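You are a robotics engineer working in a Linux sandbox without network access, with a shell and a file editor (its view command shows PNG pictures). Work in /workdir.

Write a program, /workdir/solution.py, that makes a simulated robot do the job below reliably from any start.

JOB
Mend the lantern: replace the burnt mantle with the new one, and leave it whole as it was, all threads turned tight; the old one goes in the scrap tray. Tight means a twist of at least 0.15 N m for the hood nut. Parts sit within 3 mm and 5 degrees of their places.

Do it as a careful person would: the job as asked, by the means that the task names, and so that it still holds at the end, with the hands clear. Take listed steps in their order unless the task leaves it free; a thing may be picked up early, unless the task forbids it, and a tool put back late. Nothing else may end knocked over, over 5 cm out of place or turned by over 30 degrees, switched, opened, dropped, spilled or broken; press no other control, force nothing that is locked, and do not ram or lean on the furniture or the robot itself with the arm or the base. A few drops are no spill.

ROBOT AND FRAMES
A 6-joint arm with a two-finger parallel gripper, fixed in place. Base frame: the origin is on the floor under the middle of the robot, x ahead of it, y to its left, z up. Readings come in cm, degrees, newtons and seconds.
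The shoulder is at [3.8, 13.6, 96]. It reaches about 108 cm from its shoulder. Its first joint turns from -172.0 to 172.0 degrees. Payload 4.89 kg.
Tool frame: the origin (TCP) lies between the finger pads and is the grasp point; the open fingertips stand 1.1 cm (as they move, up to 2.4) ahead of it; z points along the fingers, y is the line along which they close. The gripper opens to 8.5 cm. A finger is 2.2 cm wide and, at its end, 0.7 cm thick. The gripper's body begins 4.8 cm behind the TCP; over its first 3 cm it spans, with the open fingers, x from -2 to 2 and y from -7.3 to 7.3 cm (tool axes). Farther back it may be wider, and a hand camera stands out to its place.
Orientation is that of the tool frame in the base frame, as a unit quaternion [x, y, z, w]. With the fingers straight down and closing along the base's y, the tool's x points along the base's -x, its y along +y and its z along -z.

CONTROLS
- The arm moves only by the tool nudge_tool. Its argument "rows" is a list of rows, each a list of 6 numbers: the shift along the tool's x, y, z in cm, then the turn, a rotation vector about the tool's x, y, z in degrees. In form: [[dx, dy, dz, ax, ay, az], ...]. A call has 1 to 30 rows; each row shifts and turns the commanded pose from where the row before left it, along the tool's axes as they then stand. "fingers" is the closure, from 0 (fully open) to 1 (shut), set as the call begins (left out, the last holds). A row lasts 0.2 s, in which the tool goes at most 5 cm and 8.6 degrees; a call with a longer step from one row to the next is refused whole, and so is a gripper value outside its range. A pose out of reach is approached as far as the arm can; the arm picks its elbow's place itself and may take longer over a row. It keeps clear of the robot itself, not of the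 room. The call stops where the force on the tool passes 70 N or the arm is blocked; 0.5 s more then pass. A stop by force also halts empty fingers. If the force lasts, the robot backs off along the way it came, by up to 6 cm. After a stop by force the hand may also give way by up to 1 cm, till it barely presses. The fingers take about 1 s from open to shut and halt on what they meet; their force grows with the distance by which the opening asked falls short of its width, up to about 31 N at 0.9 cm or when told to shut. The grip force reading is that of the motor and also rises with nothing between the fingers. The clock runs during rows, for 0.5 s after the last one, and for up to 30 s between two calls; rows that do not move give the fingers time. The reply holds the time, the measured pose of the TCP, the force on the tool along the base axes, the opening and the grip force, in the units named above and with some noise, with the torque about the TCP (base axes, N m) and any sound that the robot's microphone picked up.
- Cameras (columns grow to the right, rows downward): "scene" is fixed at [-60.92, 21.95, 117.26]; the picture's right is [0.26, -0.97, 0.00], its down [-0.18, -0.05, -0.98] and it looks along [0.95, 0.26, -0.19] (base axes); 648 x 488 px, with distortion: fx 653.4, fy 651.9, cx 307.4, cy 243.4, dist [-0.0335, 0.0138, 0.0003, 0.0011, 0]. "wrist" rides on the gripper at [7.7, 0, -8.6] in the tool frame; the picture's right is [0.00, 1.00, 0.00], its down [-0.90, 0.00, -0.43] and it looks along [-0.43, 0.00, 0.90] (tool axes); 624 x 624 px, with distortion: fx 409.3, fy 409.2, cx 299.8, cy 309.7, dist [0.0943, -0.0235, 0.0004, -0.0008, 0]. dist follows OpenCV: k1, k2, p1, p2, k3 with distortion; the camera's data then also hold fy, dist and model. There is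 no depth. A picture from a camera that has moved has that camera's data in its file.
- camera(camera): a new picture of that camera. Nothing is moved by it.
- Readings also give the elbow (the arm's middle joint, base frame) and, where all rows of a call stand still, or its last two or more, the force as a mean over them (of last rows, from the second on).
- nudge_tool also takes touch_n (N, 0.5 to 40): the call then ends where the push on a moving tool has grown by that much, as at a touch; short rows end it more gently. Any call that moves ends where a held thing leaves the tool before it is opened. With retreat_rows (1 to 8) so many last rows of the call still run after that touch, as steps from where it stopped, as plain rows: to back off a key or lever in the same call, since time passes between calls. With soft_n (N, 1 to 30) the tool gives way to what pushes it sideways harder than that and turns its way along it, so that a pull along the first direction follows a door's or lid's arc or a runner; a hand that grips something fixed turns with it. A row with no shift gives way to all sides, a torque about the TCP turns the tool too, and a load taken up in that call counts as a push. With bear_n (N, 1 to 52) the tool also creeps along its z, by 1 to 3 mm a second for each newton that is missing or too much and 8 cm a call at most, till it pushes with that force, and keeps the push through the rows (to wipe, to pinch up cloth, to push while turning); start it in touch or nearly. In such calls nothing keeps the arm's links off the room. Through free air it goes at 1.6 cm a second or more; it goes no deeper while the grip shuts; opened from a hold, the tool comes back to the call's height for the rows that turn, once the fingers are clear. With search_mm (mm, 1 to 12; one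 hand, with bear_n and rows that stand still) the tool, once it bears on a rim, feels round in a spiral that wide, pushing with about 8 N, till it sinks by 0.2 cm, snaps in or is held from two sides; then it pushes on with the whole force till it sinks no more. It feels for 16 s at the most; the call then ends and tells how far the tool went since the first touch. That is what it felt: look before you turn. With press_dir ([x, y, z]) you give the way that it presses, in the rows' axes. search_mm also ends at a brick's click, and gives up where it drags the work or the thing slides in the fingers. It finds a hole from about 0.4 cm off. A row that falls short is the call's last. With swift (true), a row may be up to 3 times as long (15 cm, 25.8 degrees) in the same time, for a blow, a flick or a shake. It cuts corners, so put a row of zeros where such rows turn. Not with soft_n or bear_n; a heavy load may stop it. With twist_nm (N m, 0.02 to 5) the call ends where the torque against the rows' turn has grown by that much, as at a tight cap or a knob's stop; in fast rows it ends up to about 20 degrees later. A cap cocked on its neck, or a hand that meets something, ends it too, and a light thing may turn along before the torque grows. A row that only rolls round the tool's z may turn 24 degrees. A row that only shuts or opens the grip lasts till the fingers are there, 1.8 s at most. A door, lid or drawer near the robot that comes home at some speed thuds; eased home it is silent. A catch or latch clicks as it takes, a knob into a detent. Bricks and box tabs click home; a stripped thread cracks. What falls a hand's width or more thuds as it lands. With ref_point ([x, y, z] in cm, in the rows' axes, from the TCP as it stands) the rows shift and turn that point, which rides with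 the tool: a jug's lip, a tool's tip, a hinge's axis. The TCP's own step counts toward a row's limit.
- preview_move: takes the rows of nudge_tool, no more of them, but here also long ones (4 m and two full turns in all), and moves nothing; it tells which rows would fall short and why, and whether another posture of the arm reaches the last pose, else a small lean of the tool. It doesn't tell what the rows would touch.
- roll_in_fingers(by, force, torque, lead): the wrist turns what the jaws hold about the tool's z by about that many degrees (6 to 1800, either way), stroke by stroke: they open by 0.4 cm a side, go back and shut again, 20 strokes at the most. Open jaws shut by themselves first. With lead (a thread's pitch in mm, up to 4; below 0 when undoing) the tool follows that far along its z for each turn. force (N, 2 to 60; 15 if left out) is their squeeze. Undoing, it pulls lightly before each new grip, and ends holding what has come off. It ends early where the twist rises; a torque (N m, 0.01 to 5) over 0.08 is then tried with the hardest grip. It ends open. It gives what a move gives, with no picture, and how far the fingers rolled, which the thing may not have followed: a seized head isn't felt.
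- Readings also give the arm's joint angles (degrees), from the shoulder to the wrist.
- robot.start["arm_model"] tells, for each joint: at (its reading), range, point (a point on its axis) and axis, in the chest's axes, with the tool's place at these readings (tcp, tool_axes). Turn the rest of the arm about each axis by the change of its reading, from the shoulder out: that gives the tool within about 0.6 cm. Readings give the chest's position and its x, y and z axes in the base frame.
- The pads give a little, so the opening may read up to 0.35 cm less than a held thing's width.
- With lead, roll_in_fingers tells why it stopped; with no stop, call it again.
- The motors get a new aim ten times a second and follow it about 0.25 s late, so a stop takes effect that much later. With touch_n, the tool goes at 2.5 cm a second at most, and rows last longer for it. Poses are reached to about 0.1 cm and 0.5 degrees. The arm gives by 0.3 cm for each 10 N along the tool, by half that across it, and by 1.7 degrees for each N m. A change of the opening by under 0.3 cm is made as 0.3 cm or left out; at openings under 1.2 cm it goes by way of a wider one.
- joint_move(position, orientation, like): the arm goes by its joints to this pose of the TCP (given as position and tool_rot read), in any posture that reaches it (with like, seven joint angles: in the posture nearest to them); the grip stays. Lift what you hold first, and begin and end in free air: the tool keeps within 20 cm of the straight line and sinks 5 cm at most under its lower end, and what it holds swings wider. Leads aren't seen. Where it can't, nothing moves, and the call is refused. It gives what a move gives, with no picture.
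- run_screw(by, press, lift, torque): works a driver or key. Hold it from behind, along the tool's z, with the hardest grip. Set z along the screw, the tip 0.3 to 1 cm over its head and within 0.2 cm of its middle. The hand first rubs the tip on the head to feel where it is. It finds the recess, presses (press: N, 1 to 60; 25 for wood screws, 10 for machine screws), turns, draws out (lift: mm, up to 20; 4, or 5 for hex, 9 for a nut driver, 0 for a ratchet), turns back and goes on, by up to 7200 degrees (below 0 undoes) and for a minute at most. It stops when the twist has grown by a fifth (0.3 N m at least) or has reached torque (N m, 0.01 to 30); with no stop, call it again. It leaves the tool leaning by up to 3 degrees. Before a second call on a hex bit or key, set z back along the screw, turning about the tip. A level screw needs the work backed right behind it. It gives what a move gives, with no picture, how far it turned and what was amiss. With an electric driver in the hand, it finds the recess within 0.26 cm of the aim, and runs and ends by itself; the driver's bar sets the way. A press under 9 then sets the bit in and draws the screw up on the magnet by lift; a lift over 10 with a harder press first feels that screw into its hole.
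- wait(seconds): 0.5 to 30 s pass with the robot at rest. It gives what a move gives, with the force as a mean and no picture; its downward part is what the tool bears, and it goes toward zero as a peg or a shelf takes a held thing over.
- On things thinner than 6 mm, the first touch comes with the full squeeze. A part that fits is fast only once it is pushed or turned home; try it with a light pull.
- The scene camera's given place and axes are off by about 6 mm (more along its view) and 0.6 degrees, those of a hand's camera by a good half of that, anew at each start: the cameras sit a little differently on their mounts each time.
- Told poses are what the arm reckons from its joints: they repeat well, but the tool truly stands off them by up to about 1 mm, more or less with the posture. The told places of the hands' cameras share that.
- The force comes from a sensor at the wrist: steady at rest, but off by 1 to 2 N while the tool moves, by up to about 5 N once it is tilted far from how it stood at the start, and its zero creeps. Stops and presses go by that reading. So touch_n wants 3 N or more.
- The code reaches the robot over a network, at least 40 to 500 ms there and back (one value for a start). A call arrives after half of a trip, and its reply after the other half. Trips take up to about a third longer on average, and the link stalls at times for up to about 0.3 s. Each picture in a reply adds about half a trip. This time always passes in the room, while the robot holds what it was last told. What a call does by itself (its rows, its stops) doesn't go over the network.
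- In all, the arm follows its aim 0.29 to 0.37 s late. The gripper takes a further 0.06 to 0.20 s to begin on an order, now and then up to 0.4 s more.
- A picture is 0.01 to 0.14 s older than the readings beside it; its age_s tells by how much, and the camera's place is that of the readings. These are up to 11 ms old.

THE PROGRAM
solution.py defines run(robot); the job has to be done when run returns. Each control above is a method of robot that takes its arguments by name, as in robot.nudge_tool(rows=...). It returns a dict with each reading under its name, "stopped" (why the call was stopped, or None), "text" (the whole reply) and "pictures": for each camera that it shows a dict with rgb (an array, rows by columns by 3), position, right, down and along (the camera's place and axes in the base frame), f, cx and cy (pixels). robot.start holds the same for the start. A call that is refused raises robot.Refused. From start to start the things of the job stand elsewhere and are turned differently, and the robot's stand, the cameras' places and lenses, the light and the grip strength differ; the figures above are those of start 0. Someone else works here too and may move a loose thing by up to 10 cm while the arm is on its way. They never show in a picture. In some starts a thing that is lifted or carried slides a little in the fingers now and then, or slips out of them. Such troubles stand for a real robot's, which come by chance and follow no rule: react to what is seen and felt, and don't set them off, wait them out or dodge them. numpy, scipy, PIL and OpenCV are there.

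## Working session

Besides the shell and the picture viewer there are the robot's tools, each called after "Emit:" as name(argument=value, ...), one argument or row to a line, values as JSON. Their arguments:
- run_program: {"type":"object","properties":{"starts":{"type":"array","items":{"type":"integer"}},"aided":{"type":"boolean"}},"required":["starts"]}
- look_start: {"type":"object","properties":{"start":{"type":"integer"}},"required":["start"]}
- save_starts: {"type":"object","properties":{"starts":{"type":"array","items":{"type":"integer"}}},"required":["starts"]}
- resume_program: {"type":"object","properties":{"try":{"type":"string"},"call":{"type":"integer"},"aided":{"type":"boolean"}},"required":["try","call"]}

Start 0 reads:
clock: 0.0
position: [51.95, 21.11, 112.27]
tool_rot: [0.0, 1.0, 0.0, 0.0]
wrist_force: [0.1, 0.1, 0.0]
wrist_torque: [-0.01, 0.02, 0.0]
gripper_width: 8.52
grasp_force: 0.2
joint angles: [9.3, -0.6, 0.0, 93.6, 93.0, 90.0, 9.3]
elbow: [5.49, 0.59, 138.49]
chest position: [-0.01, 0.01, 95.99]
chest axes: [[1.0, -0.0002, 0.0], [0.0002, 1.0, 0.0], [0.0, 0.0, 1.0]]
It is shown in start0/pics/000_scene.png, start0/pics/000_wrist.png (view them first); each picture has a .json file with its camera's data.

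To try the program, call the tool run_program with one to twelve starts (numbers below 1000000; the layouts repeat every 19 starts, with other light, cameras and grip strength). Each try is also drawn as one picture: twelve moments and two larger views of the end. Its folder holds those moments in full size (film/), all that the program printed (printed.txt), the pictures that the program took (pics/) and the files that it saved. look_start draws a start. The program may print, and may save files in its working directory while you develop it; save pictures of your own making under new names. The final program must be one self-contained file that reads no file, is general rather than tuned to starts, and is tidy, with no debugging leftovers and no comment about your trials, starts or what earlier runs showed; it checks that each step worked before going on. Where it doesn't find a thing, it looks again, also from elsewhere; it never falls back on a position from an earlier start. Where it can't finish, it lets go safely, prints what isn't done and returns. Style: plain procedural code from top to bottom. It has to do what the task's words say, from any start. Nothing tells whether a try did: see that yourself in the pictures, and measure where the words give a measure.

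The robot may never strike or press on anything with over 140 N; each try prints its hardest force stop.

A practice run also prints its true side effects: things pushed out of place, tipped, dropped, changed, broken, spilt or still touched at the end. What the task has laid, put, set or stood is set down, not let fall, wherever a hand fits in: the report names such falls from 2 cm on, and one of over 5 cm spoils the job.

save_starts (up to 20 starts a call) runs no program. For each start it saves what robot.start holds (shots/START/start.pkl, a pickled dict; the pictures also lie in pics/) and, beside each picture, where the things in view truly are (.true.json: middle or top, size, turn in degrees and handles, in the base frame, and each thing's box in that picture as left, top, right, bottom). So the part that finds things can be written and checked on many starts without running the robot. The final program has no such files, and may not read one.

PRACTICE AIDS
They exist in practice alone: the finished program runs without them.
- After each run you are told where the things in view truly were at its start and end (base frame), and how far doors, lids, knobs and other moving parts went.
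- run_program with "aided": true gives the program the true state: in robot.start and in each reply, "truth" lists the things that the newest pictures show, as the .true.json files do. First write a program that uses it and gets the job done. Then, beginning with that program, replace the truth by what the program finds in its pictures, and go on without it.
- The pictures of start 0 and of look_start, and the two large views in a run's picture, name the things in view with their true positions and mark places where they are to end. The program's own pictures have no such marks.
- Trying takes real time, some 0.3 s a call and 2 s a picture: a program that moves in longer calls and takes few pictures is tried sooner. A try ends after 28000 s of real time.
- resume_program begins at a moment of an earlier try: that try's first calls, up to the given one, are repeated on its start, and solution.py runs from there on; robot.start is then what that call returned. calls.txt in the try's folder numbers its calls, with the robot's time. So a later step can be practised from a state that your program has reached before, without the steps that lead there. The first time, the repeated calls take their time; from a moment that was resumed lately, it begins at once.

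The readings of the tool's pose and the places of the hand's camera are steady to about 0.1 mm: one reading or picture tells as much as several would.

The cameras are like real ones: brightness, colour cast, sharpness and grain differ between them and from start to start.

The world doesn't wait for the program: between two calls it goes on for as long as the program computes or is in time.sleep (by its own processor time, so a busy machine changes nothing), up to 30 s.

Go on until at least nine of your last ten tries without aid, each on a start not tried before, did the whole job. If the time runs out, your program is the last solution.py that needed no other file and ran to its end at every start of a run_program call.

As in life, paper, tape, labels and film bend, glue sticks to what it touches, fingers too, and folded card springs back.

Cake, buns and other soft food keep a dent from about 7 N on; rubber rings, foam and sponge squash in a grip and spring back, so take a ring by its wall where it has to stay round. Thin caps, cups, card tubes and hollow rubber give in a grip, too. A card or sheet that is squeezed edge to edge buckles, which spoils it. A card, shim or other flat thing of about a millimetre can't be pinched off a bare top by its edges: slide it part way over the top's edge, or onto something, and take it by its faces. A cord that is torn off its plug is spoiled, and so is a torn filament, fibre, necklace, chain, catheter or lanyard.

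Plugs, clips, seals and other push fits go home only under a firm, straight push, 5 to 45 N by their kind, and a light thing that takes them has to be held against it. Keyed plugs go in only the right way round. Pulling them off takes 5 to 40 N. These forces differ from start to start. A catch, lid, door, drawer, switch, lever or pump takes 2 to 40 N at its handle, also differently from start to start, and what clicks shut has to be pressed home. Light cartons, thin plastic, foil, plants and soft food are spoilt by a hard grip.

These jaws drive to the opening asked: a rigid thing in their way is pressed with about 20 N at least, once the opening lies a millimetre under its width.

```bash
cd /workdir && ls -laR . | head -50 && cat start0/pics/*.json && nproc && free -g && python3 -c "import cv2, numpy, scipy; print(cv2.__version__, numpy.__version__, scipy.__version__)"
```

```text
.:
total 16
drwxr-xr-x  4 agent agent 4096 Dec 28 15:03 .
drwxr-xr-x 22 root  root  4096 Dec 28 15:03 ..
drwxr-xr-x  2 agent agent 4096 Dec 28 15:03 pics
drwxr-xr-x  3 agent agent 4096 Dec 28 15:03 start0

./pics:
total 8
drwxr-xr-x 2 agent agent 4096 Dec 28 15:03 .
drwxr-xr-x 4 agent agent 4096 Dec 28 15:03 ..

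./start0:
total 12
drwxr-xr-x 3 agent agent 4096 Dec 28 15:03 .
drwxr-xr-x 4 agent agent 4096 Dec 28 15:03 ..
drwxr-xr-x 2 agent agent 4096 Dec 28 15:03 pics

./start0/pics:
total 900
drwxr-xr-x 2 agent agent   4096 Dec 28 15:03 .
drwxr-xr-x 3 agent agent   4096 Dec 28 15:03 ..
-rw-r--r-- 1 agent agent    275 Jan  1  1970 000_scene.json
-rw-r--r-- 1 agent agent 414969 Jan  1  1970 000_scene.png
-rw-r--r-- 1 agent agent    272 Jan  1  1970 000_wrist.json
-rw-r--r-- 1 agent agent 486743 Jan  1  1970 000_wrist.png
{"position": [-60.92, 21.95, 117.26], "right": [0.2617, -0.9652, 0.0], "down": [-0.1787, -0.0485, -0.9827], "along": [0.9485, 0.2572, -0.1852], "f": 653.4, "cx": 307.4, "cy": 243.4, "fy": 651.9, "dist": [-0.0335, 0.0138, 0.0003, 0.0011, 0], "model": "radial", "age_s": 0.041}{"position": [44.24, 21.14, 120.85], "right": [0.0019, 1.0, 0.0011], "down": [0.9025, -0.0022, 0.4306], "along": [0.4306, 0.0001, -0.9025], "f": 409.3, "cx": 299.8, "cy": 309.7, "fy": 409.2, "dist": [0.0943, -0.0235, 0.0004, -0.0008, 0], "model": "radial", "age_s": 0.048}2
               total        used        free      shared  buff/cache   available
Mem:               3           0           3           0           0           3
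Swap:              0           0           0
4.12.0 2.3.5 1.16.1
```

View /workdir/start0/pics/000_scene.png

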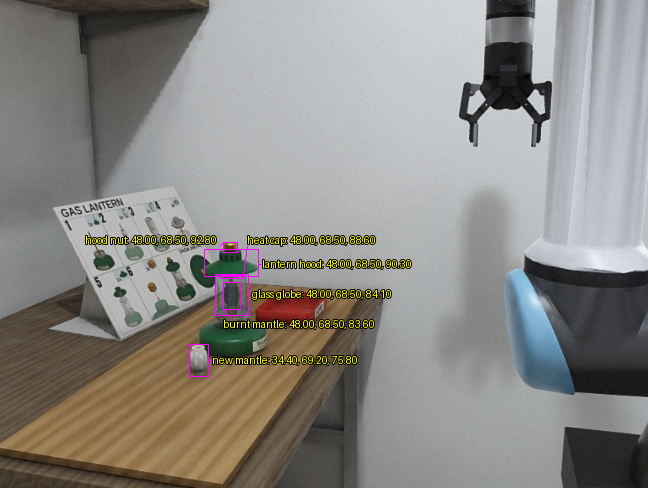

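View /workdir/start0/pics/000_wrist.png

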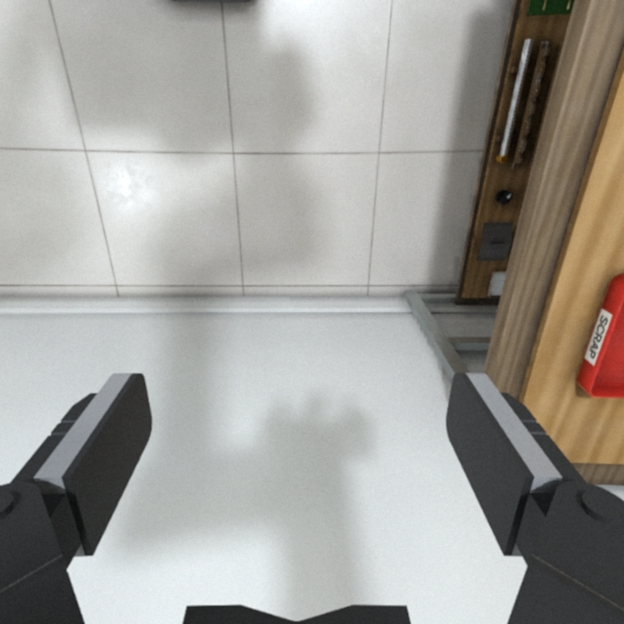

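Emit:
save_starts(
  starts=[0,1,2,3,4,5,6,7,8,9,10,11,12,13,14,15,16,17,18],
)

```text
shots/0: start.pkl, pics/000_scene.true.json, pics/000_wrist.true.json
shots/1: start.pkl, pics/000_scene.true.json, pics/000_wrist.true.json
shots/2: start.pkl, pics/000_scene.true.json, pics/000_wrist.true.json
shots/3: start.pkl, pics/000_scene.true.json, pics/000_wrist.true.json
shots/4: start.pkl, pics/000_scene.true.json, pics/000_wrist.true.json
shots/5: start.pkl, pics/000_scene.true.json, pics/000_wrist.true.json
shots/6: start.pkl, pics/000_scene.true.json, pics/000_wrist.true.json
shots/7: start.pkl, pics/000_scene.true.json, pics/000_wrist.true.json
shots/8: start.pkl, pics/000_scene.true.json, pics/000_wrist.true.json
shots/9: start.pkl, pics/000_scene.true.json, pics/000_wrist.true.json
shots/10: start.pkl, pics/000_scene.true.json, pics/000_wrist.true.json
shots/11: start.pkl, pics/000_scene.true.json, pics/000_wrist.true.json
shots/12: start.pkl, pics/000_scene.true.json, pics/000_wrist.true.json
shots/13: start.pkl, pics/000_scene.true.json, pics/000_wrist.true.json
shots/14: start.pkl, pics/000_scene.true.json, pics/000_wrist.true.json
shots/15: start.pkl, pics/000_scene.true.json, pics/000_wrist.true.json
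shots/16: start.pkl, pics/000_scene.true.json, pics/000_wrist.true.json
shots/17: start.pkl, pics/000_scene.true.json, pics/000_wrist.true.json
shots/18: start.pkl, pics/000_scene.true.json, pics/000_wrist.true.json
```

```bash
cd /workdir && ls -R shots | head -30; cat shots/0/pics/*.true.json
```

```text
shots:
0
1
10
11
12
13
14
15
16
17
18
2
3
4
5
6
7
8
9

shots/0:
pics
start.pkl

shots/0/pics:
000_scene.json
000_scene.png
000_scene.true.json
000_wrist.json
{"time_s": 0.0, "things": [{"name": "new mantle", "centre": [34.4, 69.2, 75.8], "size": [3.0, 2.9, 4.7], "yaw": -99.0, "tilt": 0, "foot_top_z": [73.5, 78.2], "box": [189, 344, 208, 376]}, {"name": "glass globe", "centre": [48.0, 68.5, 84.1], "size": [5.8, 5.8, 8.0], "yaw": 0.0, "tilt": 0, "foot_top_z": [80.1, 88.1], "box": [215, 274, 248, 315]}, {"name": "heat cap", "centre": [48.0, 68.5, 88.6], "size": [6.0, 6.0, 2.3], "yaw": 0.0, "tilt": 0, "foot_top_z": [87.5, 89.8], "box": [219, 275, 243, 278]}, {"name": "lantern hood", "centre": [48.0, 68.5, 90.3], "size": [10.0, 10.0, 3.4], "yaw": 0.0, "tilt": 0, "foot_top_z": [88.6, 92.0], "box": [204, 249, 258, 276]}, {"name": "hood nut", "centre": [48.0, 68.5, 92.8], "size": [2.4, 2.4, 1.6], "yaw": 0.0, "tilt": 0, "foot_top_z": [92.0, 93.6], "box": [223, 242, 237, 252]}, {"name": "burnt mantle", "centre": [48.0, 68.5, 83.6], "size": [3.0, 2.9, 4.7], "yaw": 0.0, "tilt": 0, "foot_top_z": [81.3, 86.0], "box": [223, 282, 240, 309]}]}{"time_s": 0.0, "things": [{"name": "new mantle", "centre": [34.4, 69.2, 75.8], "size": [3.0, 2.9, 4.7], "yaw": -99.0, "tilt": 0, "foot_top_z": [73.5, 78.2]}, {"name": "glass globe", "centre": [48.0, 68.5, 84.1], "size": [5.8, 5.8, 8.0], "yaw": 0.0, "tilt": 0, "foot_top_z": [80.1, 88.1]}, {"name": "heat cap", "centre": [48.0, 68.5, 88.6], "size":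 [6.0, 6.0, 2.3], "yaw": 0.0, "tilt": 0, "foot_top_z": [87.5, 89.8]}, {"name": "lantern hood", "centre": [48.0, 68.5, 90.3], "size": [10.0, 10.0, 3.4], "yaw": 0.0, "tilt": 0, "foot_top_z": [88.6, 92.0]}, {"name": "hood nut", "centre": [48.0, 68.5, 92.8], "size": [2.4, 2.4, 1.6], "yaw": 0.0, "tilt": 0, "foot_top_z": [92.0, 93.6]}, {"name": "burnt mantle", "centre": [48.0, 68.5, 83.6], "size": [3.0, 2.9, 4.7], "yaw": 0.0, "tilt": 0, "foot_top_z": [81.3, 86.0]}]}
```

```bash
cd /workdir && cat > ov.py <<'E'
import pickle, json, numpy as np, cv2
ims=[];ws=[]
for s in range(19):
    d=pickle.load(open(f'shots/{s}/start.pkl','rb'))
    if s==0:
        for k,v in d.items():
            if k!='pictures': print(k,v)
        print({k:(v if k!='rgb' else v.shape) for k,v in d['pictures']['scene'].items()})
    t=json.load(open(f'shots/{s}/pics/000_scene.true.json'))
    print(s,d['position'],d['tool_rot'],d['pictures']['scene']['position'],d['pictures']['scene']['along'],d['pictures']['scene']['rgb'].shape,d['pictures']['wrist']['rgb'].shape, d['pictures']['wrist']['f'])
    for th in t['things']: print('    ',th['name'],th['centre'],th['size'],th['yaw'],th['foot_top_z'])
    ims.append(cv2.resize(d['pictures']['scene']['rgb'],(648,488))[:,:,::-1]); ws.append(cv2.resize(d['pictures']['wrist']['rgb'],(312,312))[:,:,::-1])
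ims+= [ims[0]*0]*5; ws.append(ws[0]*0)
for k in range(4):
    cv2.imwrite(f'pics/ov{k}.png',np.vstack([np.hstack(ims[k*6+r*3:k*6+r*3+3]) for r in range(2)]))
cv2.imwrite('pics/ovw.png',np.vstack([np.hstack(ws[r*5:r*5+5]) for r in range(4)]))
E
python3 ov.py
```

```text
stopped None
text clock: 0.0
position: [51.95, 21.11, 112.27]
tool_rot: [0.0, 1.0, 0.0, 0.0]
wrist_force: [0.1, 0.1, 0.0]
wrist_torque: [-0.01, 0.02, 0.0]
gripper_width: 8.52
grasp_force: 0.2
joint angles: [9.3, -0.6, 0.0, 93.6, 93.0, 90.0, 9.3]
elbow: [5.49, 0.59, 138.49]
chest position: [-0.01, 0.01, 95.99]
chest axes: [[1.0, -0.0002, 0.0], [0.0002, 1.0, 0.0], [0.0, 0.0, 1.0]]
clock 0.0
position [51.95, 21.11, 112.27]
tool_rot [0.0, 1.0, 0.0, 0.0]
wrist_force [0.1, 0.1, 0.0]
wrist_torque [-0.01, 0.02, 0.0]
gripper_width 8.52
grasp_force 0.2
joint angles [9.3, -0.6, 0.0, 93.6, 93.0, 90.0, 9.3]
elbow [5.49, 0.59, 138.49]
chest position [-0.01, 0.01, 95.99]
chest axes [[1.0, -0.0002, 0.0], [0.0002, 1.0, 0.0], [0.0, 0.0, 1.0]]
arm_model {'at': [9.28, -0.57, 0.0, 93.56, 93.02, 89.98, 9.32], 'range': [[-170.0, 170.0], [-95.0, 112.0], [0.0, 0.0], [2.0, 164.0], [-66.0, 273.0], [-170.0, 170.0], [-175.0, 175.0]], 'point': [[6.0, 0.0, 0.0], [3.77, 13.62, 0.0], [3.77, 13.62, 0.0], [5.47, 0.62, 42.5], [44.1, 6.94, 40.46], [42.05, 19.47, 40.46], [51.93, 21.09, 30.47]], 'axis': [[0.0, 0.0, 1.0], [-0.1613, 0.9869, 0.0], [0.0, 0.0, 0.0], [-0.1613, 0.9869, 0.0], [0.1613, -0.9869, 0.0], [-0.9869, -0.1613, -0.0007], [0.0006, 0.0005, -1.0]], 'slides': [False, False, False, False, False, False, False], 'tcp': [51.94, 21.1, 16.26], 'tool_axes': [[-1.0, 0.0006, -0.0006], [0.0006, 1.0, 0.0005], [0.0006, 0.0005, -1.0]]}
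{'position': array([-60.92,  21.95, 117.26]), 'right': array([ 0.2617, -0.9652,  0.    ]), 'down': array([-0.1787, -0.0485, -0.9827]), 'along': array([ 0.9485,  0.2572, -0.1852]), 'f': 653.4, 'cx': 307.4, 'cy': 243.4, 'fy': 651.9, 'dist': array([-0.0335,  0.0138,  0.0003,  0.0011,  0.    ]), 'model': 'radial', 'age_s': 0.041, 'rgb': (488, 648, 3)}
0 [51.95, 21.11, 112.27] [0.0, 1.0, 0.0, 0.0] [-60.92  21.95 117.26] [ 0.9485  0.2572 -0.1852] (488, 648, 3) (624, 624, 3) 409.3
     new mantle [34.4, 69.2, 75.8] [3.0, 2.9, 4.7] -99.0 [73.5, 78.2]
     glass globe [48.0, 68.5, 84.1] [5.8, 5.8, 8.0] 0.0 [80.1, 88.1]
     heat cap [48.0, 68.5, 88.6] [6.0, 6.0, 2.3] 0.0 [87.5, 89.8]
     lantern hood [48.0, 68.5, 90.3] [10.0, 10.0, 3.4] 0.0 [88.6, 92.0]
     hood nut [48.0, 68.5, 92.8] [2.4, 2.4, 1.6] 0.0 [92.0, 93.6]
     burnt mantle [48.0, 68.5, 83.6] [3.0, 2.9, 4.7] 0.0 [81.3, 86.0]
1 [-2.26, 45.94, 118.89] [0.0, 1.0, 0.0, 0.0] [-41.62  19.33 120.56] [ 0.8297  0.4862 -0.2743] (488, 648, 3) (624, 624, 3) 409.3
     new mantle [16.2, 77.5, 75.8] [3.0, 2.9, 4.7] -122.0 [73.5, 78.2]
     glass globe [28.0, 73.5, 84.1] [5.8, 5.8, 8.0] 0.0 [80.1, 88.1]
     lantern hood [28.0, 73.5, 90.3] [10.0, 10.0, 3.4] 0.0 [88.6, 92.0]
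     hood nut [28.0, 73.5, 92.8] [2.4, 2.4, 1.6] 0.0 [92.0, 93.6]
     burnt mantle [28.0, 73.5, 83.6] [3.0, 2.9, 4.7] 0.0 [81.3, 86.0]Traceback (most recent call last):
  File "/workdir/ov.py", line 11, in <module>
    for th in t['things']: print('    ',th['name'],th['centre'],th['size'],th['yaw'],th['foot_top_z'])
                                                   ~~^^^^^^^^^^
KeyError: 'centre'
```

```bash
cd /workdir && sed -i "s/for th in t\['things'\]: print.*/print('     ',[(th['name'],th.get('centre',th)) for th in t['things'] if th['name'] not in ('glass globe','burnt mantle','lantern hood')])/; s/if s==0:/if s==-1:/" ov.py && python3 ov.py
```

```text
0 [51.95, 21.11, 112.27] [0.0, 1.0, 0.0, 0.0] [-60.92  21.95 117.26] [ 0.9485  0.2572 -0.1852] (488, 648, 3) (624, 624, 3) 409.3
      [('new mantle', [34.4, 69.2, 75.8]), ('heat cap', [48.0, 68.5, 88.6]), ('hood nut', [48.0, 68.5, 92.8])]
1 [-2.26, 45.94, 118.89] [0.0, 1.0, 0.0, 0.0] [-41.62  19.33 120.56] [ 0.8297  0.4862 -0.2743] (488, 648, 3) (624, 624, 3) 409.3
      [('new mantle', [16.2, 77.5, 75.8]), ('hood nut', [28.0, 73.5, 92.8]), ('scrap', {'name': 'scrap', 'top': [50.0, 68.5, 73.9], 'size': [15.4, 11.4], 'yaw': 0.0})]
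2 [32.9, 46.41, 112.47] [0.0, 1.0, 0.0, 0.0] [-61.7   14.89 122.13] [ 0.8668  0.44   -0.2347] (488, 648, 3) (624, 624, 3) 409.3
      [('new mantle', [17.3, 79.6, 75.8]), ('heat cap', [38.0, 73.5, 88.6]), ('hood nut', [38.0, 73.5, 92.8]), ('scrap', {'name': 'scrap', 'top': [60.0, 68.5, 73.9], 'size': [15.4, 11.4], 'yaw': 0.0})]
3 [10.58, 59.78, 111.27] [0.0, 1.0, -0.001, 0.0] [-36.9   43.95 127.21] [ 0.8752  0.2971 -0.3817] (488, 648, 3) (624, 624, 3) 409.3
      [('new mantle', [22.7, 68.8, 75.8]), ('hood nut', [43.0, 78.5, 92.8]), ('scrap', {'name': 'scrap', 'top': [65.0, 73.5, 73.9], 'size': [15.4, 11.4], 'yaw': 0.0})]
4 [41.26, 26.7, 109.4] [0.0, 1.0, 0.001, 0.001] [-56.98  -0.57 120.56] [ 0.8409  0.5019 -0.2026] (488, 648, 3) (624, 624, 3) 409.3
      [('new mantle', [27.4, 72.8, 75.8]), ('heat cap', [48.0, 73.5, 88.6]), ('hood nut', [48.0, 73.5, 92.8]), ('scrap', {'name': 'scrap', 'top': [70.0, 68.5, 73.9], 'size': [15.4, 11.4], 'yaw': 0.0})]
5 [28.7, 45.48, 115.03] [0.001, 1.0, 0.0, 0.0] [-26.95  39.2  117.19] [ 0.8775  0.3788 -0.2942] (488, 648, 3) (624, 624, 3) 409.3
      [('new mantle', [25.4, 70.6, 75.8]), ('hood nut', [43.0, 78.5, 92.8]), ('scrap', {'name': 'scrap', 'top': [65.0, 73.5, 73.9], 'size': [15.4, 11.4], 'yaw': 0.0})]
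6 [43.2, 19.57, 119.55] [0.0, 1.0, 0.001, 0.0] [-25.37  24.3  123.76] [ 0.8904  0.298  -0.344 ] (488, 648, 3) (624, 624, 3) 409.3
      [('new mantle', [35.1, 52.2, 75.8]), ('hood nut', [43.0, 63.5, 92.8]), ('scrap', {'name': 'scrap', 'top': [65.0, 58.5, 73.9], 'size': [15.4, 11.4], 'yaw': 0.0})]
7 [-3.85, 50.07, 118.52] [0.0, 1.0, 0.001, 0.0] [-43.95  30.1  133.68] [ 0.8564  0.2876 -0.4288] (488, 648, 3) (624, 624, 3) 409.3
      [('new mantle', [22.6, 68.6, 75.8]), ('hood nut', [48.0, 68.5, 92.8]), ('scrap', {'name': 'scrap', 'top': [70.0, 63.5, 73.9], 'size': [15.4, 11.4], 'yaw': 0.0})]
8 [-6.01, 52.88, 118.87] [0.0, 1.0, 0.001, 0.001] [ 39.97 -49.45 136.42] [-0.05    0.9434 -0.3278] (488, 648, 3) (624, 624, 3) 409.3
      [('new mantle', [31.1, 61.8, 75.8]), ('hood nut', [43.0, 58.5, 92.8]), ('scrap', {'name': 'scrap', 'top': [65.0, 53.5, 73.9], 'size': [15.4, 11.4], 'yaw': 0.0})]
9 [11.14, 46.13, 118.02] [0.001, 1.0, 0.0, 0.0] [-45.21  45.46 110.33] [ 0.9509  0.2368 -0.1993] (488, 648, 3) (624, 624, 3) 409.3
      [('new mantle', [9.5, 67.7, 75.8]), ('heat cap', [38.0, 73.5, 88.6]), ('hood nut', [38.0, 73.5, 92.8]), ('scrap', {'name': 'scrap', 'top': [60.0, 68.5, 73.9], 'size': [15.4, 11.4], 'yaw': 0.0})]
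10 [36.13, 23.61, 112.71] [0.0, 1.0, 0.001, 0.001] [-75.64  16.32 116.83] [ 0.926   0.3368 -0.1704] (488, 648, 3) (624, 624, 3) 409.3
      [('new mantle', [19.2, 83.1, 75.8]), ('heat cap', [33.0, 78.5, 88.6]), ('hood nut', [33.0, 78.5, 92.8])]
11 [52.16, 20.49, 111.48] [0.0, 1.0, 0.0, 0.0] [-30.28   4.71 114.94] [ 0.7704  0.5885 -0.2454] (488, 648, 3) (624, 624, 3) 409.3
      [('new mantle', [17.7, 53.9, 75.8]), ('heat cap', [43.0, 58.5, 88.6]), ('hood nut', [43.0, 58.5, 92.8]), ('scrap', {'name': 'scrap', 'top': [65.0, 53.5, 73.9], 'size': [15.4, 11.4], 'yaw': 0.0})]
12 [15.37, 54.4, 113.27] [0.0, 1.0, 0.0, 0.0] [-49.51 -17.63 141.04] [ 0.6478  0.6379 -0.4165] (488, 648, 3) (624, 624, 3) 409.3
      [('new mantle', [8.2, 58.4, 75.8]), ('hood nut', [33.0, 68.5, 92.8]), ('scrap', {'name': 'scrap', 'top': [55.0, 63.5, 73.9], 'size': [15.4, 11.4], 'yaw': 0.0}), ('lantern base', [33.0, 68.5, 83.3])]
13 [-5.96, 46.12, 114.78] [0.0, 1.0, 0.001, 0.0] [-84.86  11.39 121.11] [ 0.894   0.3893 -0.2219] (488, 648, 3) (624, 624, 3) 409.3
      [('new mantle', [12.0, 74.8, 75.8]), ('heat cap', [28.0, 68.5, 88.6]), ('hood nut', [28.0, 68.5, 92.8]), ('scrap', {'name': 'scrap', 'top': [50.0, 63.5, 73.9], 'size': [15.4, 11.4], 'yaw': 0.0})]
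14 [47.32, 17.68, 119.21] [0.0, 1.0, 0.0, 0.0] [-50.88  28.27 111.03] [ 0.9525  0.2308 -0.1985] (488, 648, 3) (624, 624, 3) 409.3
      [('new mantle', [11.2, 59.5, 75.8]), ('heat cap', [33.0, 58.5, 88.6]), ('hood nut', [33.0, 58.5, 92.8]), ('scrap', {'name': 'scrap', 'top': [55.0, 53.5, 73.9], 'size': [15.4, 11.4], 'yaw': 0.0})]
15 [57.8, 14.56, 109.65] [-0.001, 1.0, 0.0, 0.0] [ 23.45   9.18 172.42] [ 0.3879  0.4891 -0.7812] (488, 648, 3) (624, 624, 3) 409.3
      [('new mantle', [34.5, 61.9, 75.8]), ('hood nut', [48.0, 63.5, 92.8]), ('scrap', {'name': 'scrap', 'top': [70.0, 58.5, 73.9], 'size': [15.4, 11.4], 'yaw': 0.0})]
16 [20.28, 47.33, 110.32] [-0.002, 1.0, 0.002, 0.001] [-59.57  11.25 135.95] [ 0.8616  0.3649 -0.3529] (488, 648, 3) (624, 624, 3) 409.3
      [('new mantle', [19.6, 67.7, 75.8]), ('hood nut', [43.0, 63.5, 92.8]), ('scrap', {'name': 'scrap', 'top': [65.0, 58.5, 73.9], 'size': [15.4, 11.4], 'yaw': 0.0}), ('lantern base', [43.0, 63.5, 83.3])]
17 [52.94, 29.14, 111.08] [-0.001, 1.0, 0.001, 0.002] [-59.36  -8.09 120.28] [ 0.8057  0.5526 -0.2132] (488, 648, 3) (624, 624, 3) 409.3
      [('new mantle', [15.1, 65.4, 75.8]), ('heat cap', [43.0, 73.5, 88.6]), ('hood nut', [43.0, 73.5, 92.8]), ('scrap', {'name': 'scrap', 'top': [65.0, 68.5, 73.9], 'size': [15.4, 11.4], 'yaw': 0.0})]
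18 [3.97, 49.2, 113.89] [0.0, 1.0, 0.0, 0.0] [-84.21  42.03 118.27] [ 0.9606  0.1845 -0.2081] (488, 648, 3) (624, 624, 3) 409.3
      [('new mantle', [7.8, 71.4, 75.8]), ('heat cap', [28.0, 68.5, 88.6]), ('hood nut', [28.0, 68.5, 92.8]), ('scrap', {'name': 'scrap', 'top': [50.0, 63.5, 73.9], 'size': [15.4, 11.4], 'yaw': 0.0})]
```

View /workdir/pics/ov0.png

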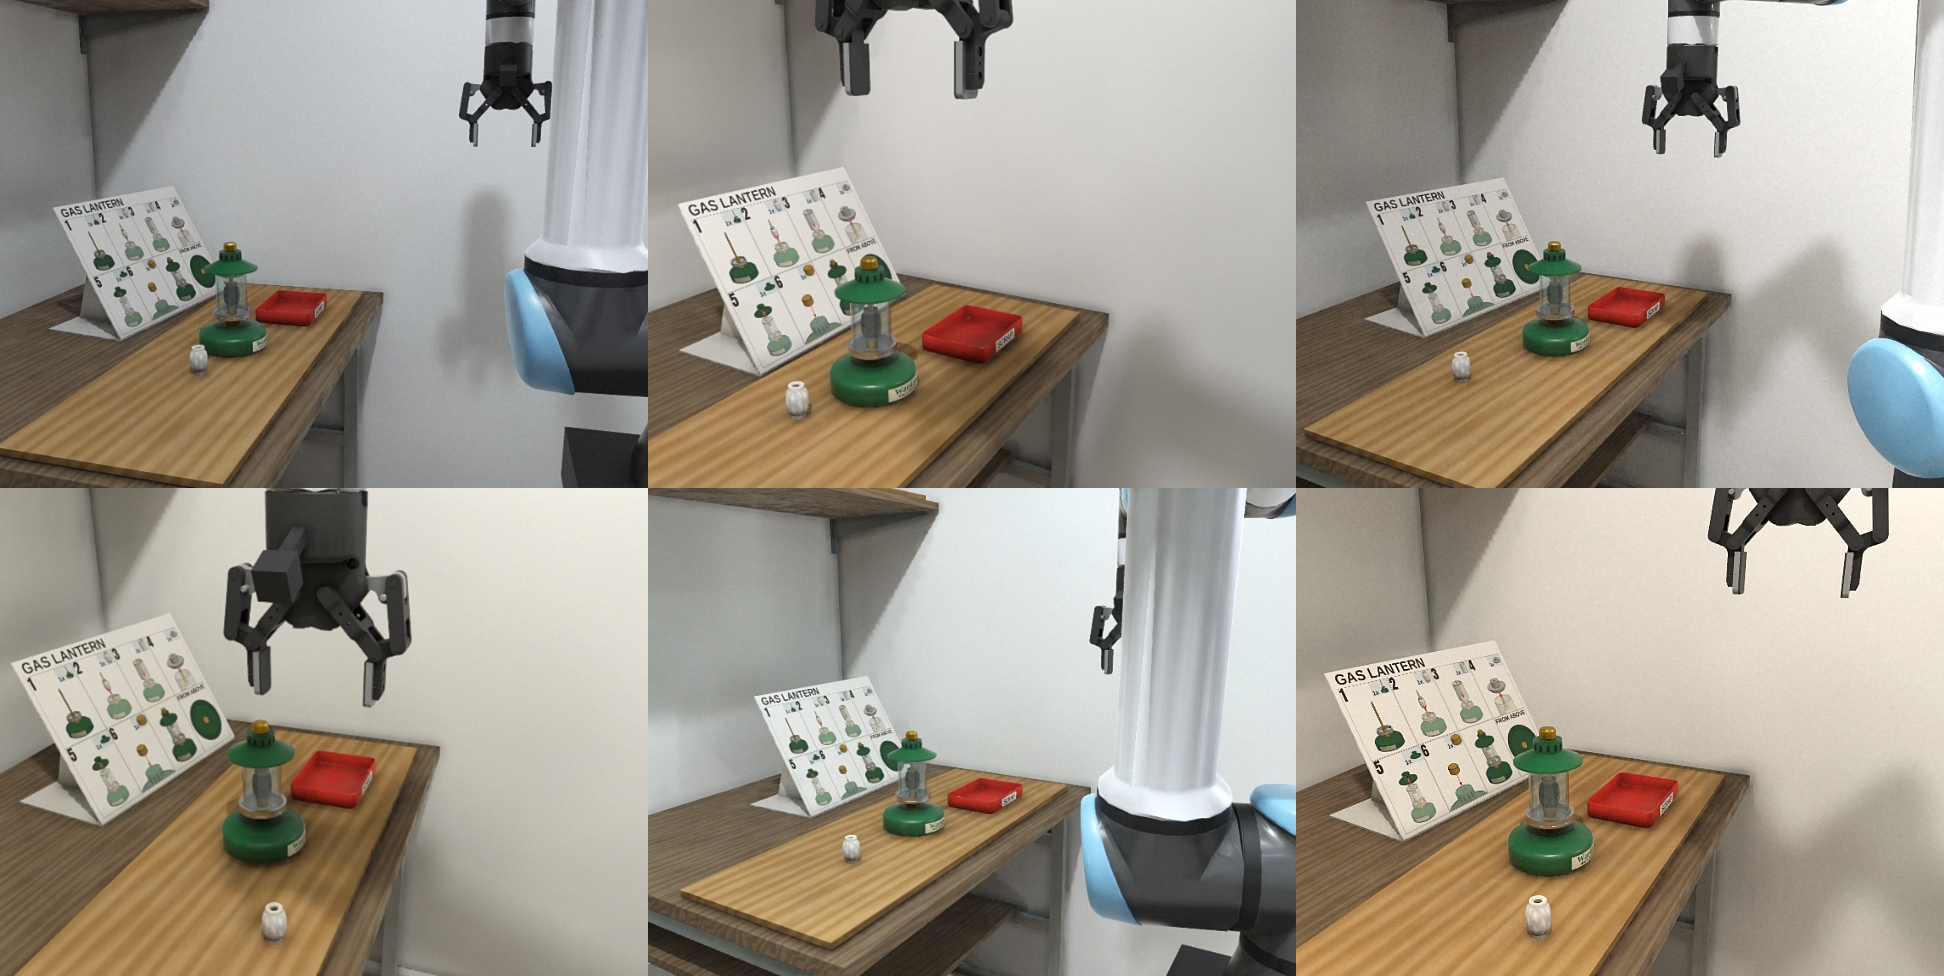

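View /workdir/pics/ov1.png

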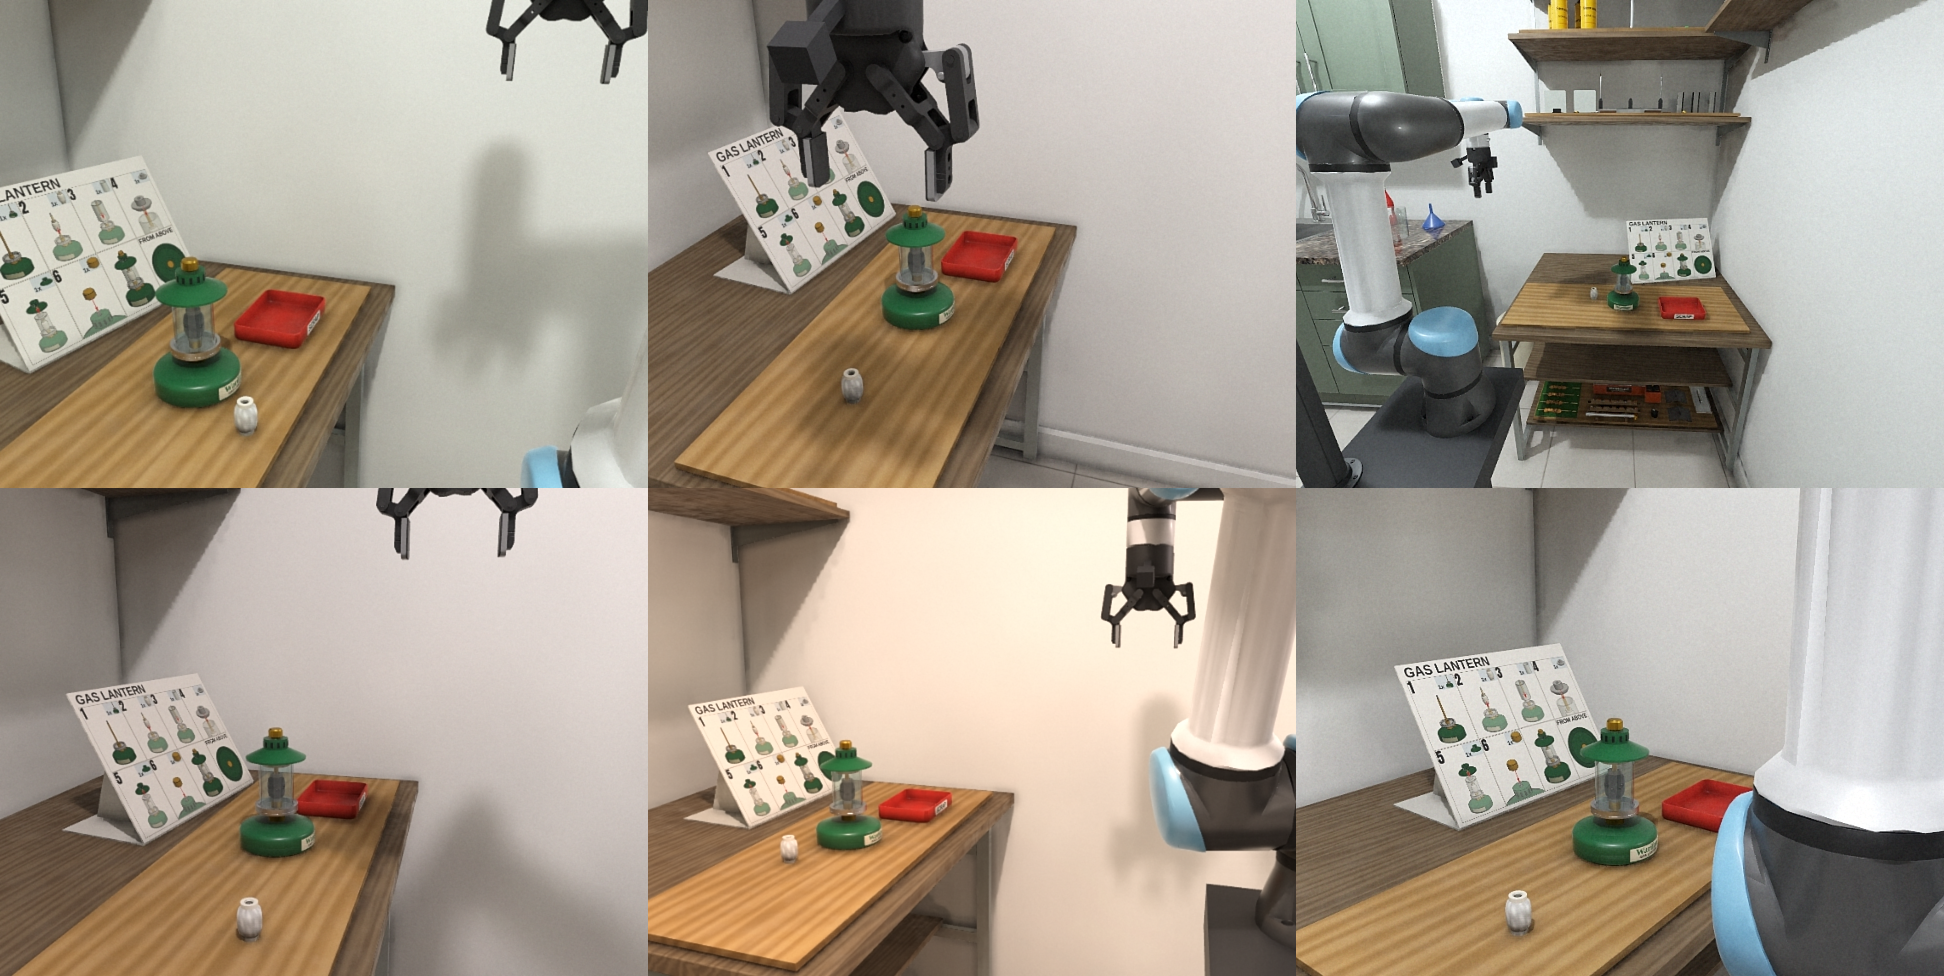

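View /workdir/pics/ov2.png

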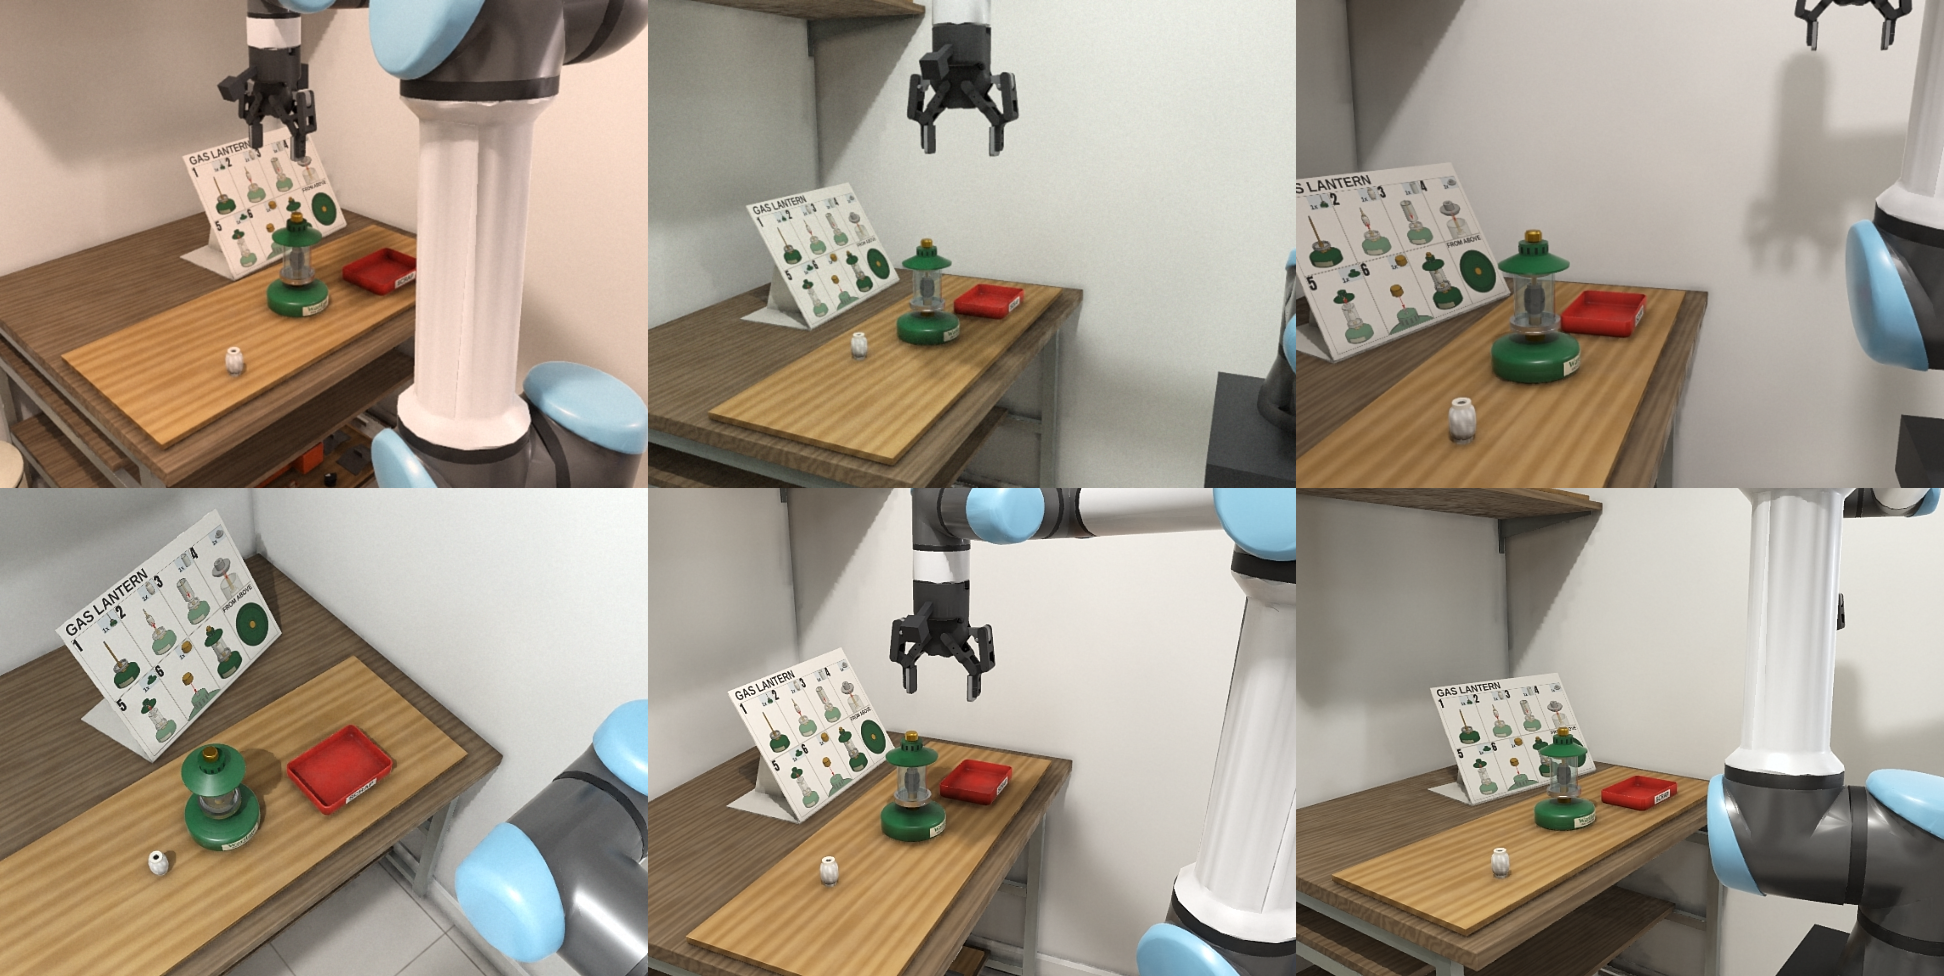

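```bash
cd /workdir && cat > lib0.py <<'E'
import numpy as np, cv2, pickle
from scipy.spatial.transform import Rotation as Rot

S = {}

def rot_of(r):
    return Rot.from_quat(r["tool_rot"]).as_matrix()

def down(yaw=0.0, pitch=0.0):
    """fingers down; yaw about base z; pitch>0 tips the fingers toward the way the camera looks"""
    return Rot.from_euler("z", yaw, degrees=True).as_matrix() @ Rot.from_euler("y", -pitch, degrees=True).as_matrix() @ np.diag([-1.0, 1.0, -1.0])

def note(r, tag=""):
    S["r"] = r
    extra = [l for l in r["text"].split("\n") if l.split(":")[0] not in ("clock","position","tool_rot","wrist_force","wrist_torque","gripper_width","grasp_force","joint angles","elbow","chest position","chest axes")]
    print(tag, "t", r["clock"], "p", r["position"], "q", r["tool_rot"], "F", r["wrist_force"], "T", r["wrist_torque"], "w", r["gripper_width"], "g", r["grasp_force"], "stop", r["stopped"], extra, list(r.get("pictures", {}) or {}))
    return r

def move(robot, p=None, R=None, step=4.0, tag="", still=0, **kw):
    r = S["r"]
    p0 = np.array(r["position"]); R0 = rot_of(r)
    p = p0 if p is None else np.array(p, float)
    R = R0 if R is None else R
    rv = Rot.from_matrix(R0.T @ R).as_rotvec()
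    n = int(max(1, np.ceil(np.linalg.norm(p - p0) / step), np.ceil(np.degrees(np.linalg.norm(rv)) / 8.0)))
    rows = []
    for i in range(n):
        Ri = R0 @ Rot.from_rotvec(rv * i / n).as_matrix()
        rows.append([float(v) for v in np.r_[Ri.T @ (p - p0) / n, np.degrees(rv) / n]])
    rows += [[0.0] * 6] * still
    for k in range(0, len(rows), 30):
        r = robot.nudge_tool(rows=rows[k:k + 30], **kw)
        note(r, tag + " -> " + str(np.round(p, 2)))
        if r["stopped"]: break
    return r

def grip(robot, f, n=1, tag="grip"):
    return note(robot.nudge_tool(rows=[[0.0] * 6] * n, fingers=f), tag)

def snap(robot, name, cam="wrist"):
    r = robot.camera(camera=cam)
    pic = dict(r["pictures"][cam]); pic["reply"] = {k: v for k, v in r.items() if k != "pictures"}
    pickle.dump(pic, open(name + ".pkl", "wb"))
    if "truth" in r: S["truth"] = r["truth"]
    return r

def truth(r, show=False):
    t = r["truth"]
    if isinstance(t, dict): t = t["things"]
    d = {x["name"]: x for x in t}
    if show:
        for k, x in d.items(): print("    TRUE", k, x.get("centre", x.get("top")), "yaw", x.get("yaw"), "tilt", x.get("tilt"), x.get("foot_top_z"), x.get("size"))
    return d

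CAM = np.array([7.7, 0, -8.6]); LOOK = np.array([-0.43, 0, 0.9025])
def view(robot, target, dist, R, tag="view"):
    p = np.array(target) - R @ (LOOK * dist + CAM)
    return move(robot, p, R, tag=tag)
E
cat lib0.py > solution.py; cat >> solution.py <<'E'

def run(robot):
    note(robot.start, "start")
    T = truth(robot.start, True)
    L = np.array(T["hood nut"]["centre"]); M = np.array(T["new mantle"]["centre"])
    move(robot, [L[0], L[1] - 15, 115], down(90))
    print(S["r"]["text"])
    view(robot, [L[0] + 15, L[1] + 27, 86], 36, down(90, 30)); snap(robot, "card")
    move(robot, [L[0], L[1] - 15, 112], down(90))
    view(robot, [L[0], L[1], 87], 26, down(90, 45)); snap(robot, "side")
    move(robot, [L[0], L[1] - 12, 105], down(90))
    move(robot, [L[0], L[1], 100], down(90)); snap(robot, "top")
    move(robot, [L[0], L[1], 100], down(45)); truth(snap(robot, "top2"), True)
    move(robot, [M[0], M[1], 100], down(45))
    move(robot, [M[0], M[1], 83], down(0)); snap(robot, "mantle")
    for f in (0.2, 0.4, 0.5, 0.6, 0.7, 0.8, 1.0):
        grip(robot, f); 
    snap(robot, "shut")
E
```

```text
(no output)
```

Emit:
run_program(
  starts=[2],
  aided=true,
)

```text
start 2: the program ran to its end; ended at 33 s after 22 calls; force stops 0; side effects: none; picture: runs/002_start2/film.png
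truly, at the start (base frame, cm): new mantle middle [17.3, 79.6, 75.8], turned 156.0 degrees; glass globe middle [38.0, 73.5, 84.1], turned 0.0 degrees; heat cap middle [38.0, 73.5, 88.6], turned 0.0 degrees; lantern hood middle [38.0, 73.5, 90.3], turned 0.0 degrees; hood nut middle [38.0, 73.5, 92.8], turned 0.0 degrees; burnt mantle middle [38.0, 73.5, 83.6], turned 0.0 degrees; scrap top [60.0, 68.5, 73.9], turned 0.0 degrees
truly, at the end (base frame, cm): new mantle middle [17.3, 79.6, 75.8], turned 156.0 degrees; glass globe middle [38.0, 73.5, 84.1], turned 0.0 degrees; heat cap middle [38.0, 73.5, 88.6], turned 0.0 degrees; lantern hood middle [38.0, 73.5, 90.3], turned 0.0 degrees; hood nut middle [38.0, 73.5, 92.8], turned 0.0 degrees; burnt mantle middle [38.0, 73.5, 83.6], turned 0.0 degrees; scrap top [60.0, 68.5, 73.9], turned 0.0 degrees; lantern base middle [38.0, 73.5, 83.3], turned 0.0 degrees; mending board middle [38.0, 73.5, 72.7], turned 0.0 degrees; lantern leaflet middle [53.4, 107.2, 85.3], turned -7.0 degrees
[3.0, 2.9, 4.7]
    TRUE scrap [60.0, 68.5, 73.9] yaw 0.0 tilt None None [15.4, 11.4]
    TRUE lantern base [38.0, 73.5, 83.3] yaw 0.0 tilt 0 [73.5, 93.0] [12.8, 12.8, 19.5]
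    TRUE mending board [38.0, 73.5, 72.7] yaw 0.0 tilt 0 [72.0, 73.5] [88.0, 33.0, 1.5]
    TRUE scrap tray [60.0, 68.5, 75.0] yaw 0.0 tilt 0 [73.5, 76.5] [16.0, 12.0, 3.0]
    TRUE lantern leaflet [53.4, 107.2, 85.3] yaw -7.0 tilt 0 [72.0, 98.5] [42.0, 19.3, 26.5]
 -> [ 17.3  79.6 100. ] t 20.1 p [17.26, 79.61, 100.02] q [-0.383, 0.924, -0.002, 0.001] F [-0.2, -0.1, -0.6] T [0.02, -0.03, -0.01] w 8.51 g 0.0 stop None ["joints allow a turn about the tool's z of: [140.0, -200.0]"] []
 -> [17.3 79.6 83. ] t 22.3 p [17.22, 79.66, 82.98] q [0.003, 1.0, 0.0, -0.003] F [-0.5, -0.7, -0.1] T [0.1, -0.06, 0.02] w 8.51 g 0.1 stop None ["joints allow a turn about the tool's z of: [100.0, -240.0]"] []
grip t 24.3 p [17.22, 79.65, 82.97] q [0.002, 1.0, 0.0, -0.003] F [-0.2, -0.5, 0.1] T [0.08, -0.03, 0.01] w 6.83 g 0.0 stop None ['mean force: [-0.29, -0.49, -0.11]', "joints allow a turn about the tool's z of: [100.0, -240.0]"] []
grip t 25.9 p [17.22, 79.65, 82.97] q [0.002, 1.0, 0.0, -0.003] F [-0.2, -0.3, -0.1] T [0.06, -0.02, 0.01] w 5.12 g 0.0 stop None ['mean force: [-0.31, -0.49, -0.07]', "joints allow a turn about the tool's z of: [100.0, -240.0]"] []
grip t 27.2 p [17.22, 79.65, 82.97] q [0.002, 1.0, 0.0, -0.003] F [-0.5, -0.6, -0.1] T [0.1, -0.08, 0.01] w 4.22 g 0.0 stop None ['mean force: [-0.32, -0.52, -0.05]', "joints allow a turn about the tool's z of: [100.0, -240.0]"] []
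grip t 28.7 p [17.22, 79.65, 82.97] q [0.002, 1.0, 0.0, -0.003] F [-0.4, -0.5, -0.1] T [0.07, -0.05, 0.01] w 3.43 g 0.0 stop None ['mean force: [-0.31, -0.55, -0.05]', "joints allow a turn about the tool's z of: [100.0, -240.0]"] []
grip t 30.1 p [17.22, 79.65, 82.97] q [0.002, 1.0, 0.0, -0.003] F [-0.3, -0.9, 0.2] T [0.13, -0.05, 0.01] w 2.51 g 0.0 stop None ['mean force: [-0.37, -0.54, -0.08]', "joints allow a turn about the tool's z of: [100.0, -240.0]"] []
grip t 31.4 p [17.21, 79.65, 82.97] q [0.002, 1.0, 0.0, -0.003] F [-0.3, -0.7, -0.1] T [0.1, -0.03, 0.02] w 1.72 g 0.1 stop None ['mean force: [-0.33, -0.54, -0.08]', "joints allow a turn about the tool's z of: [100.0, -240.0]"] []
grip t 32.9 p [17.21, 79.65, 82.98] q [0.002, 1.0, 0.0, -0.003] F [-0.4, -0.7, -0.1] T [0.11, -0.06, 0.01] w 0.0 g 22.8 stop None ['mean force: [-0.35, -0.55, -0.08]', "joints allow a turn about the tool's z of: [100.0, -240.0]"] []
```

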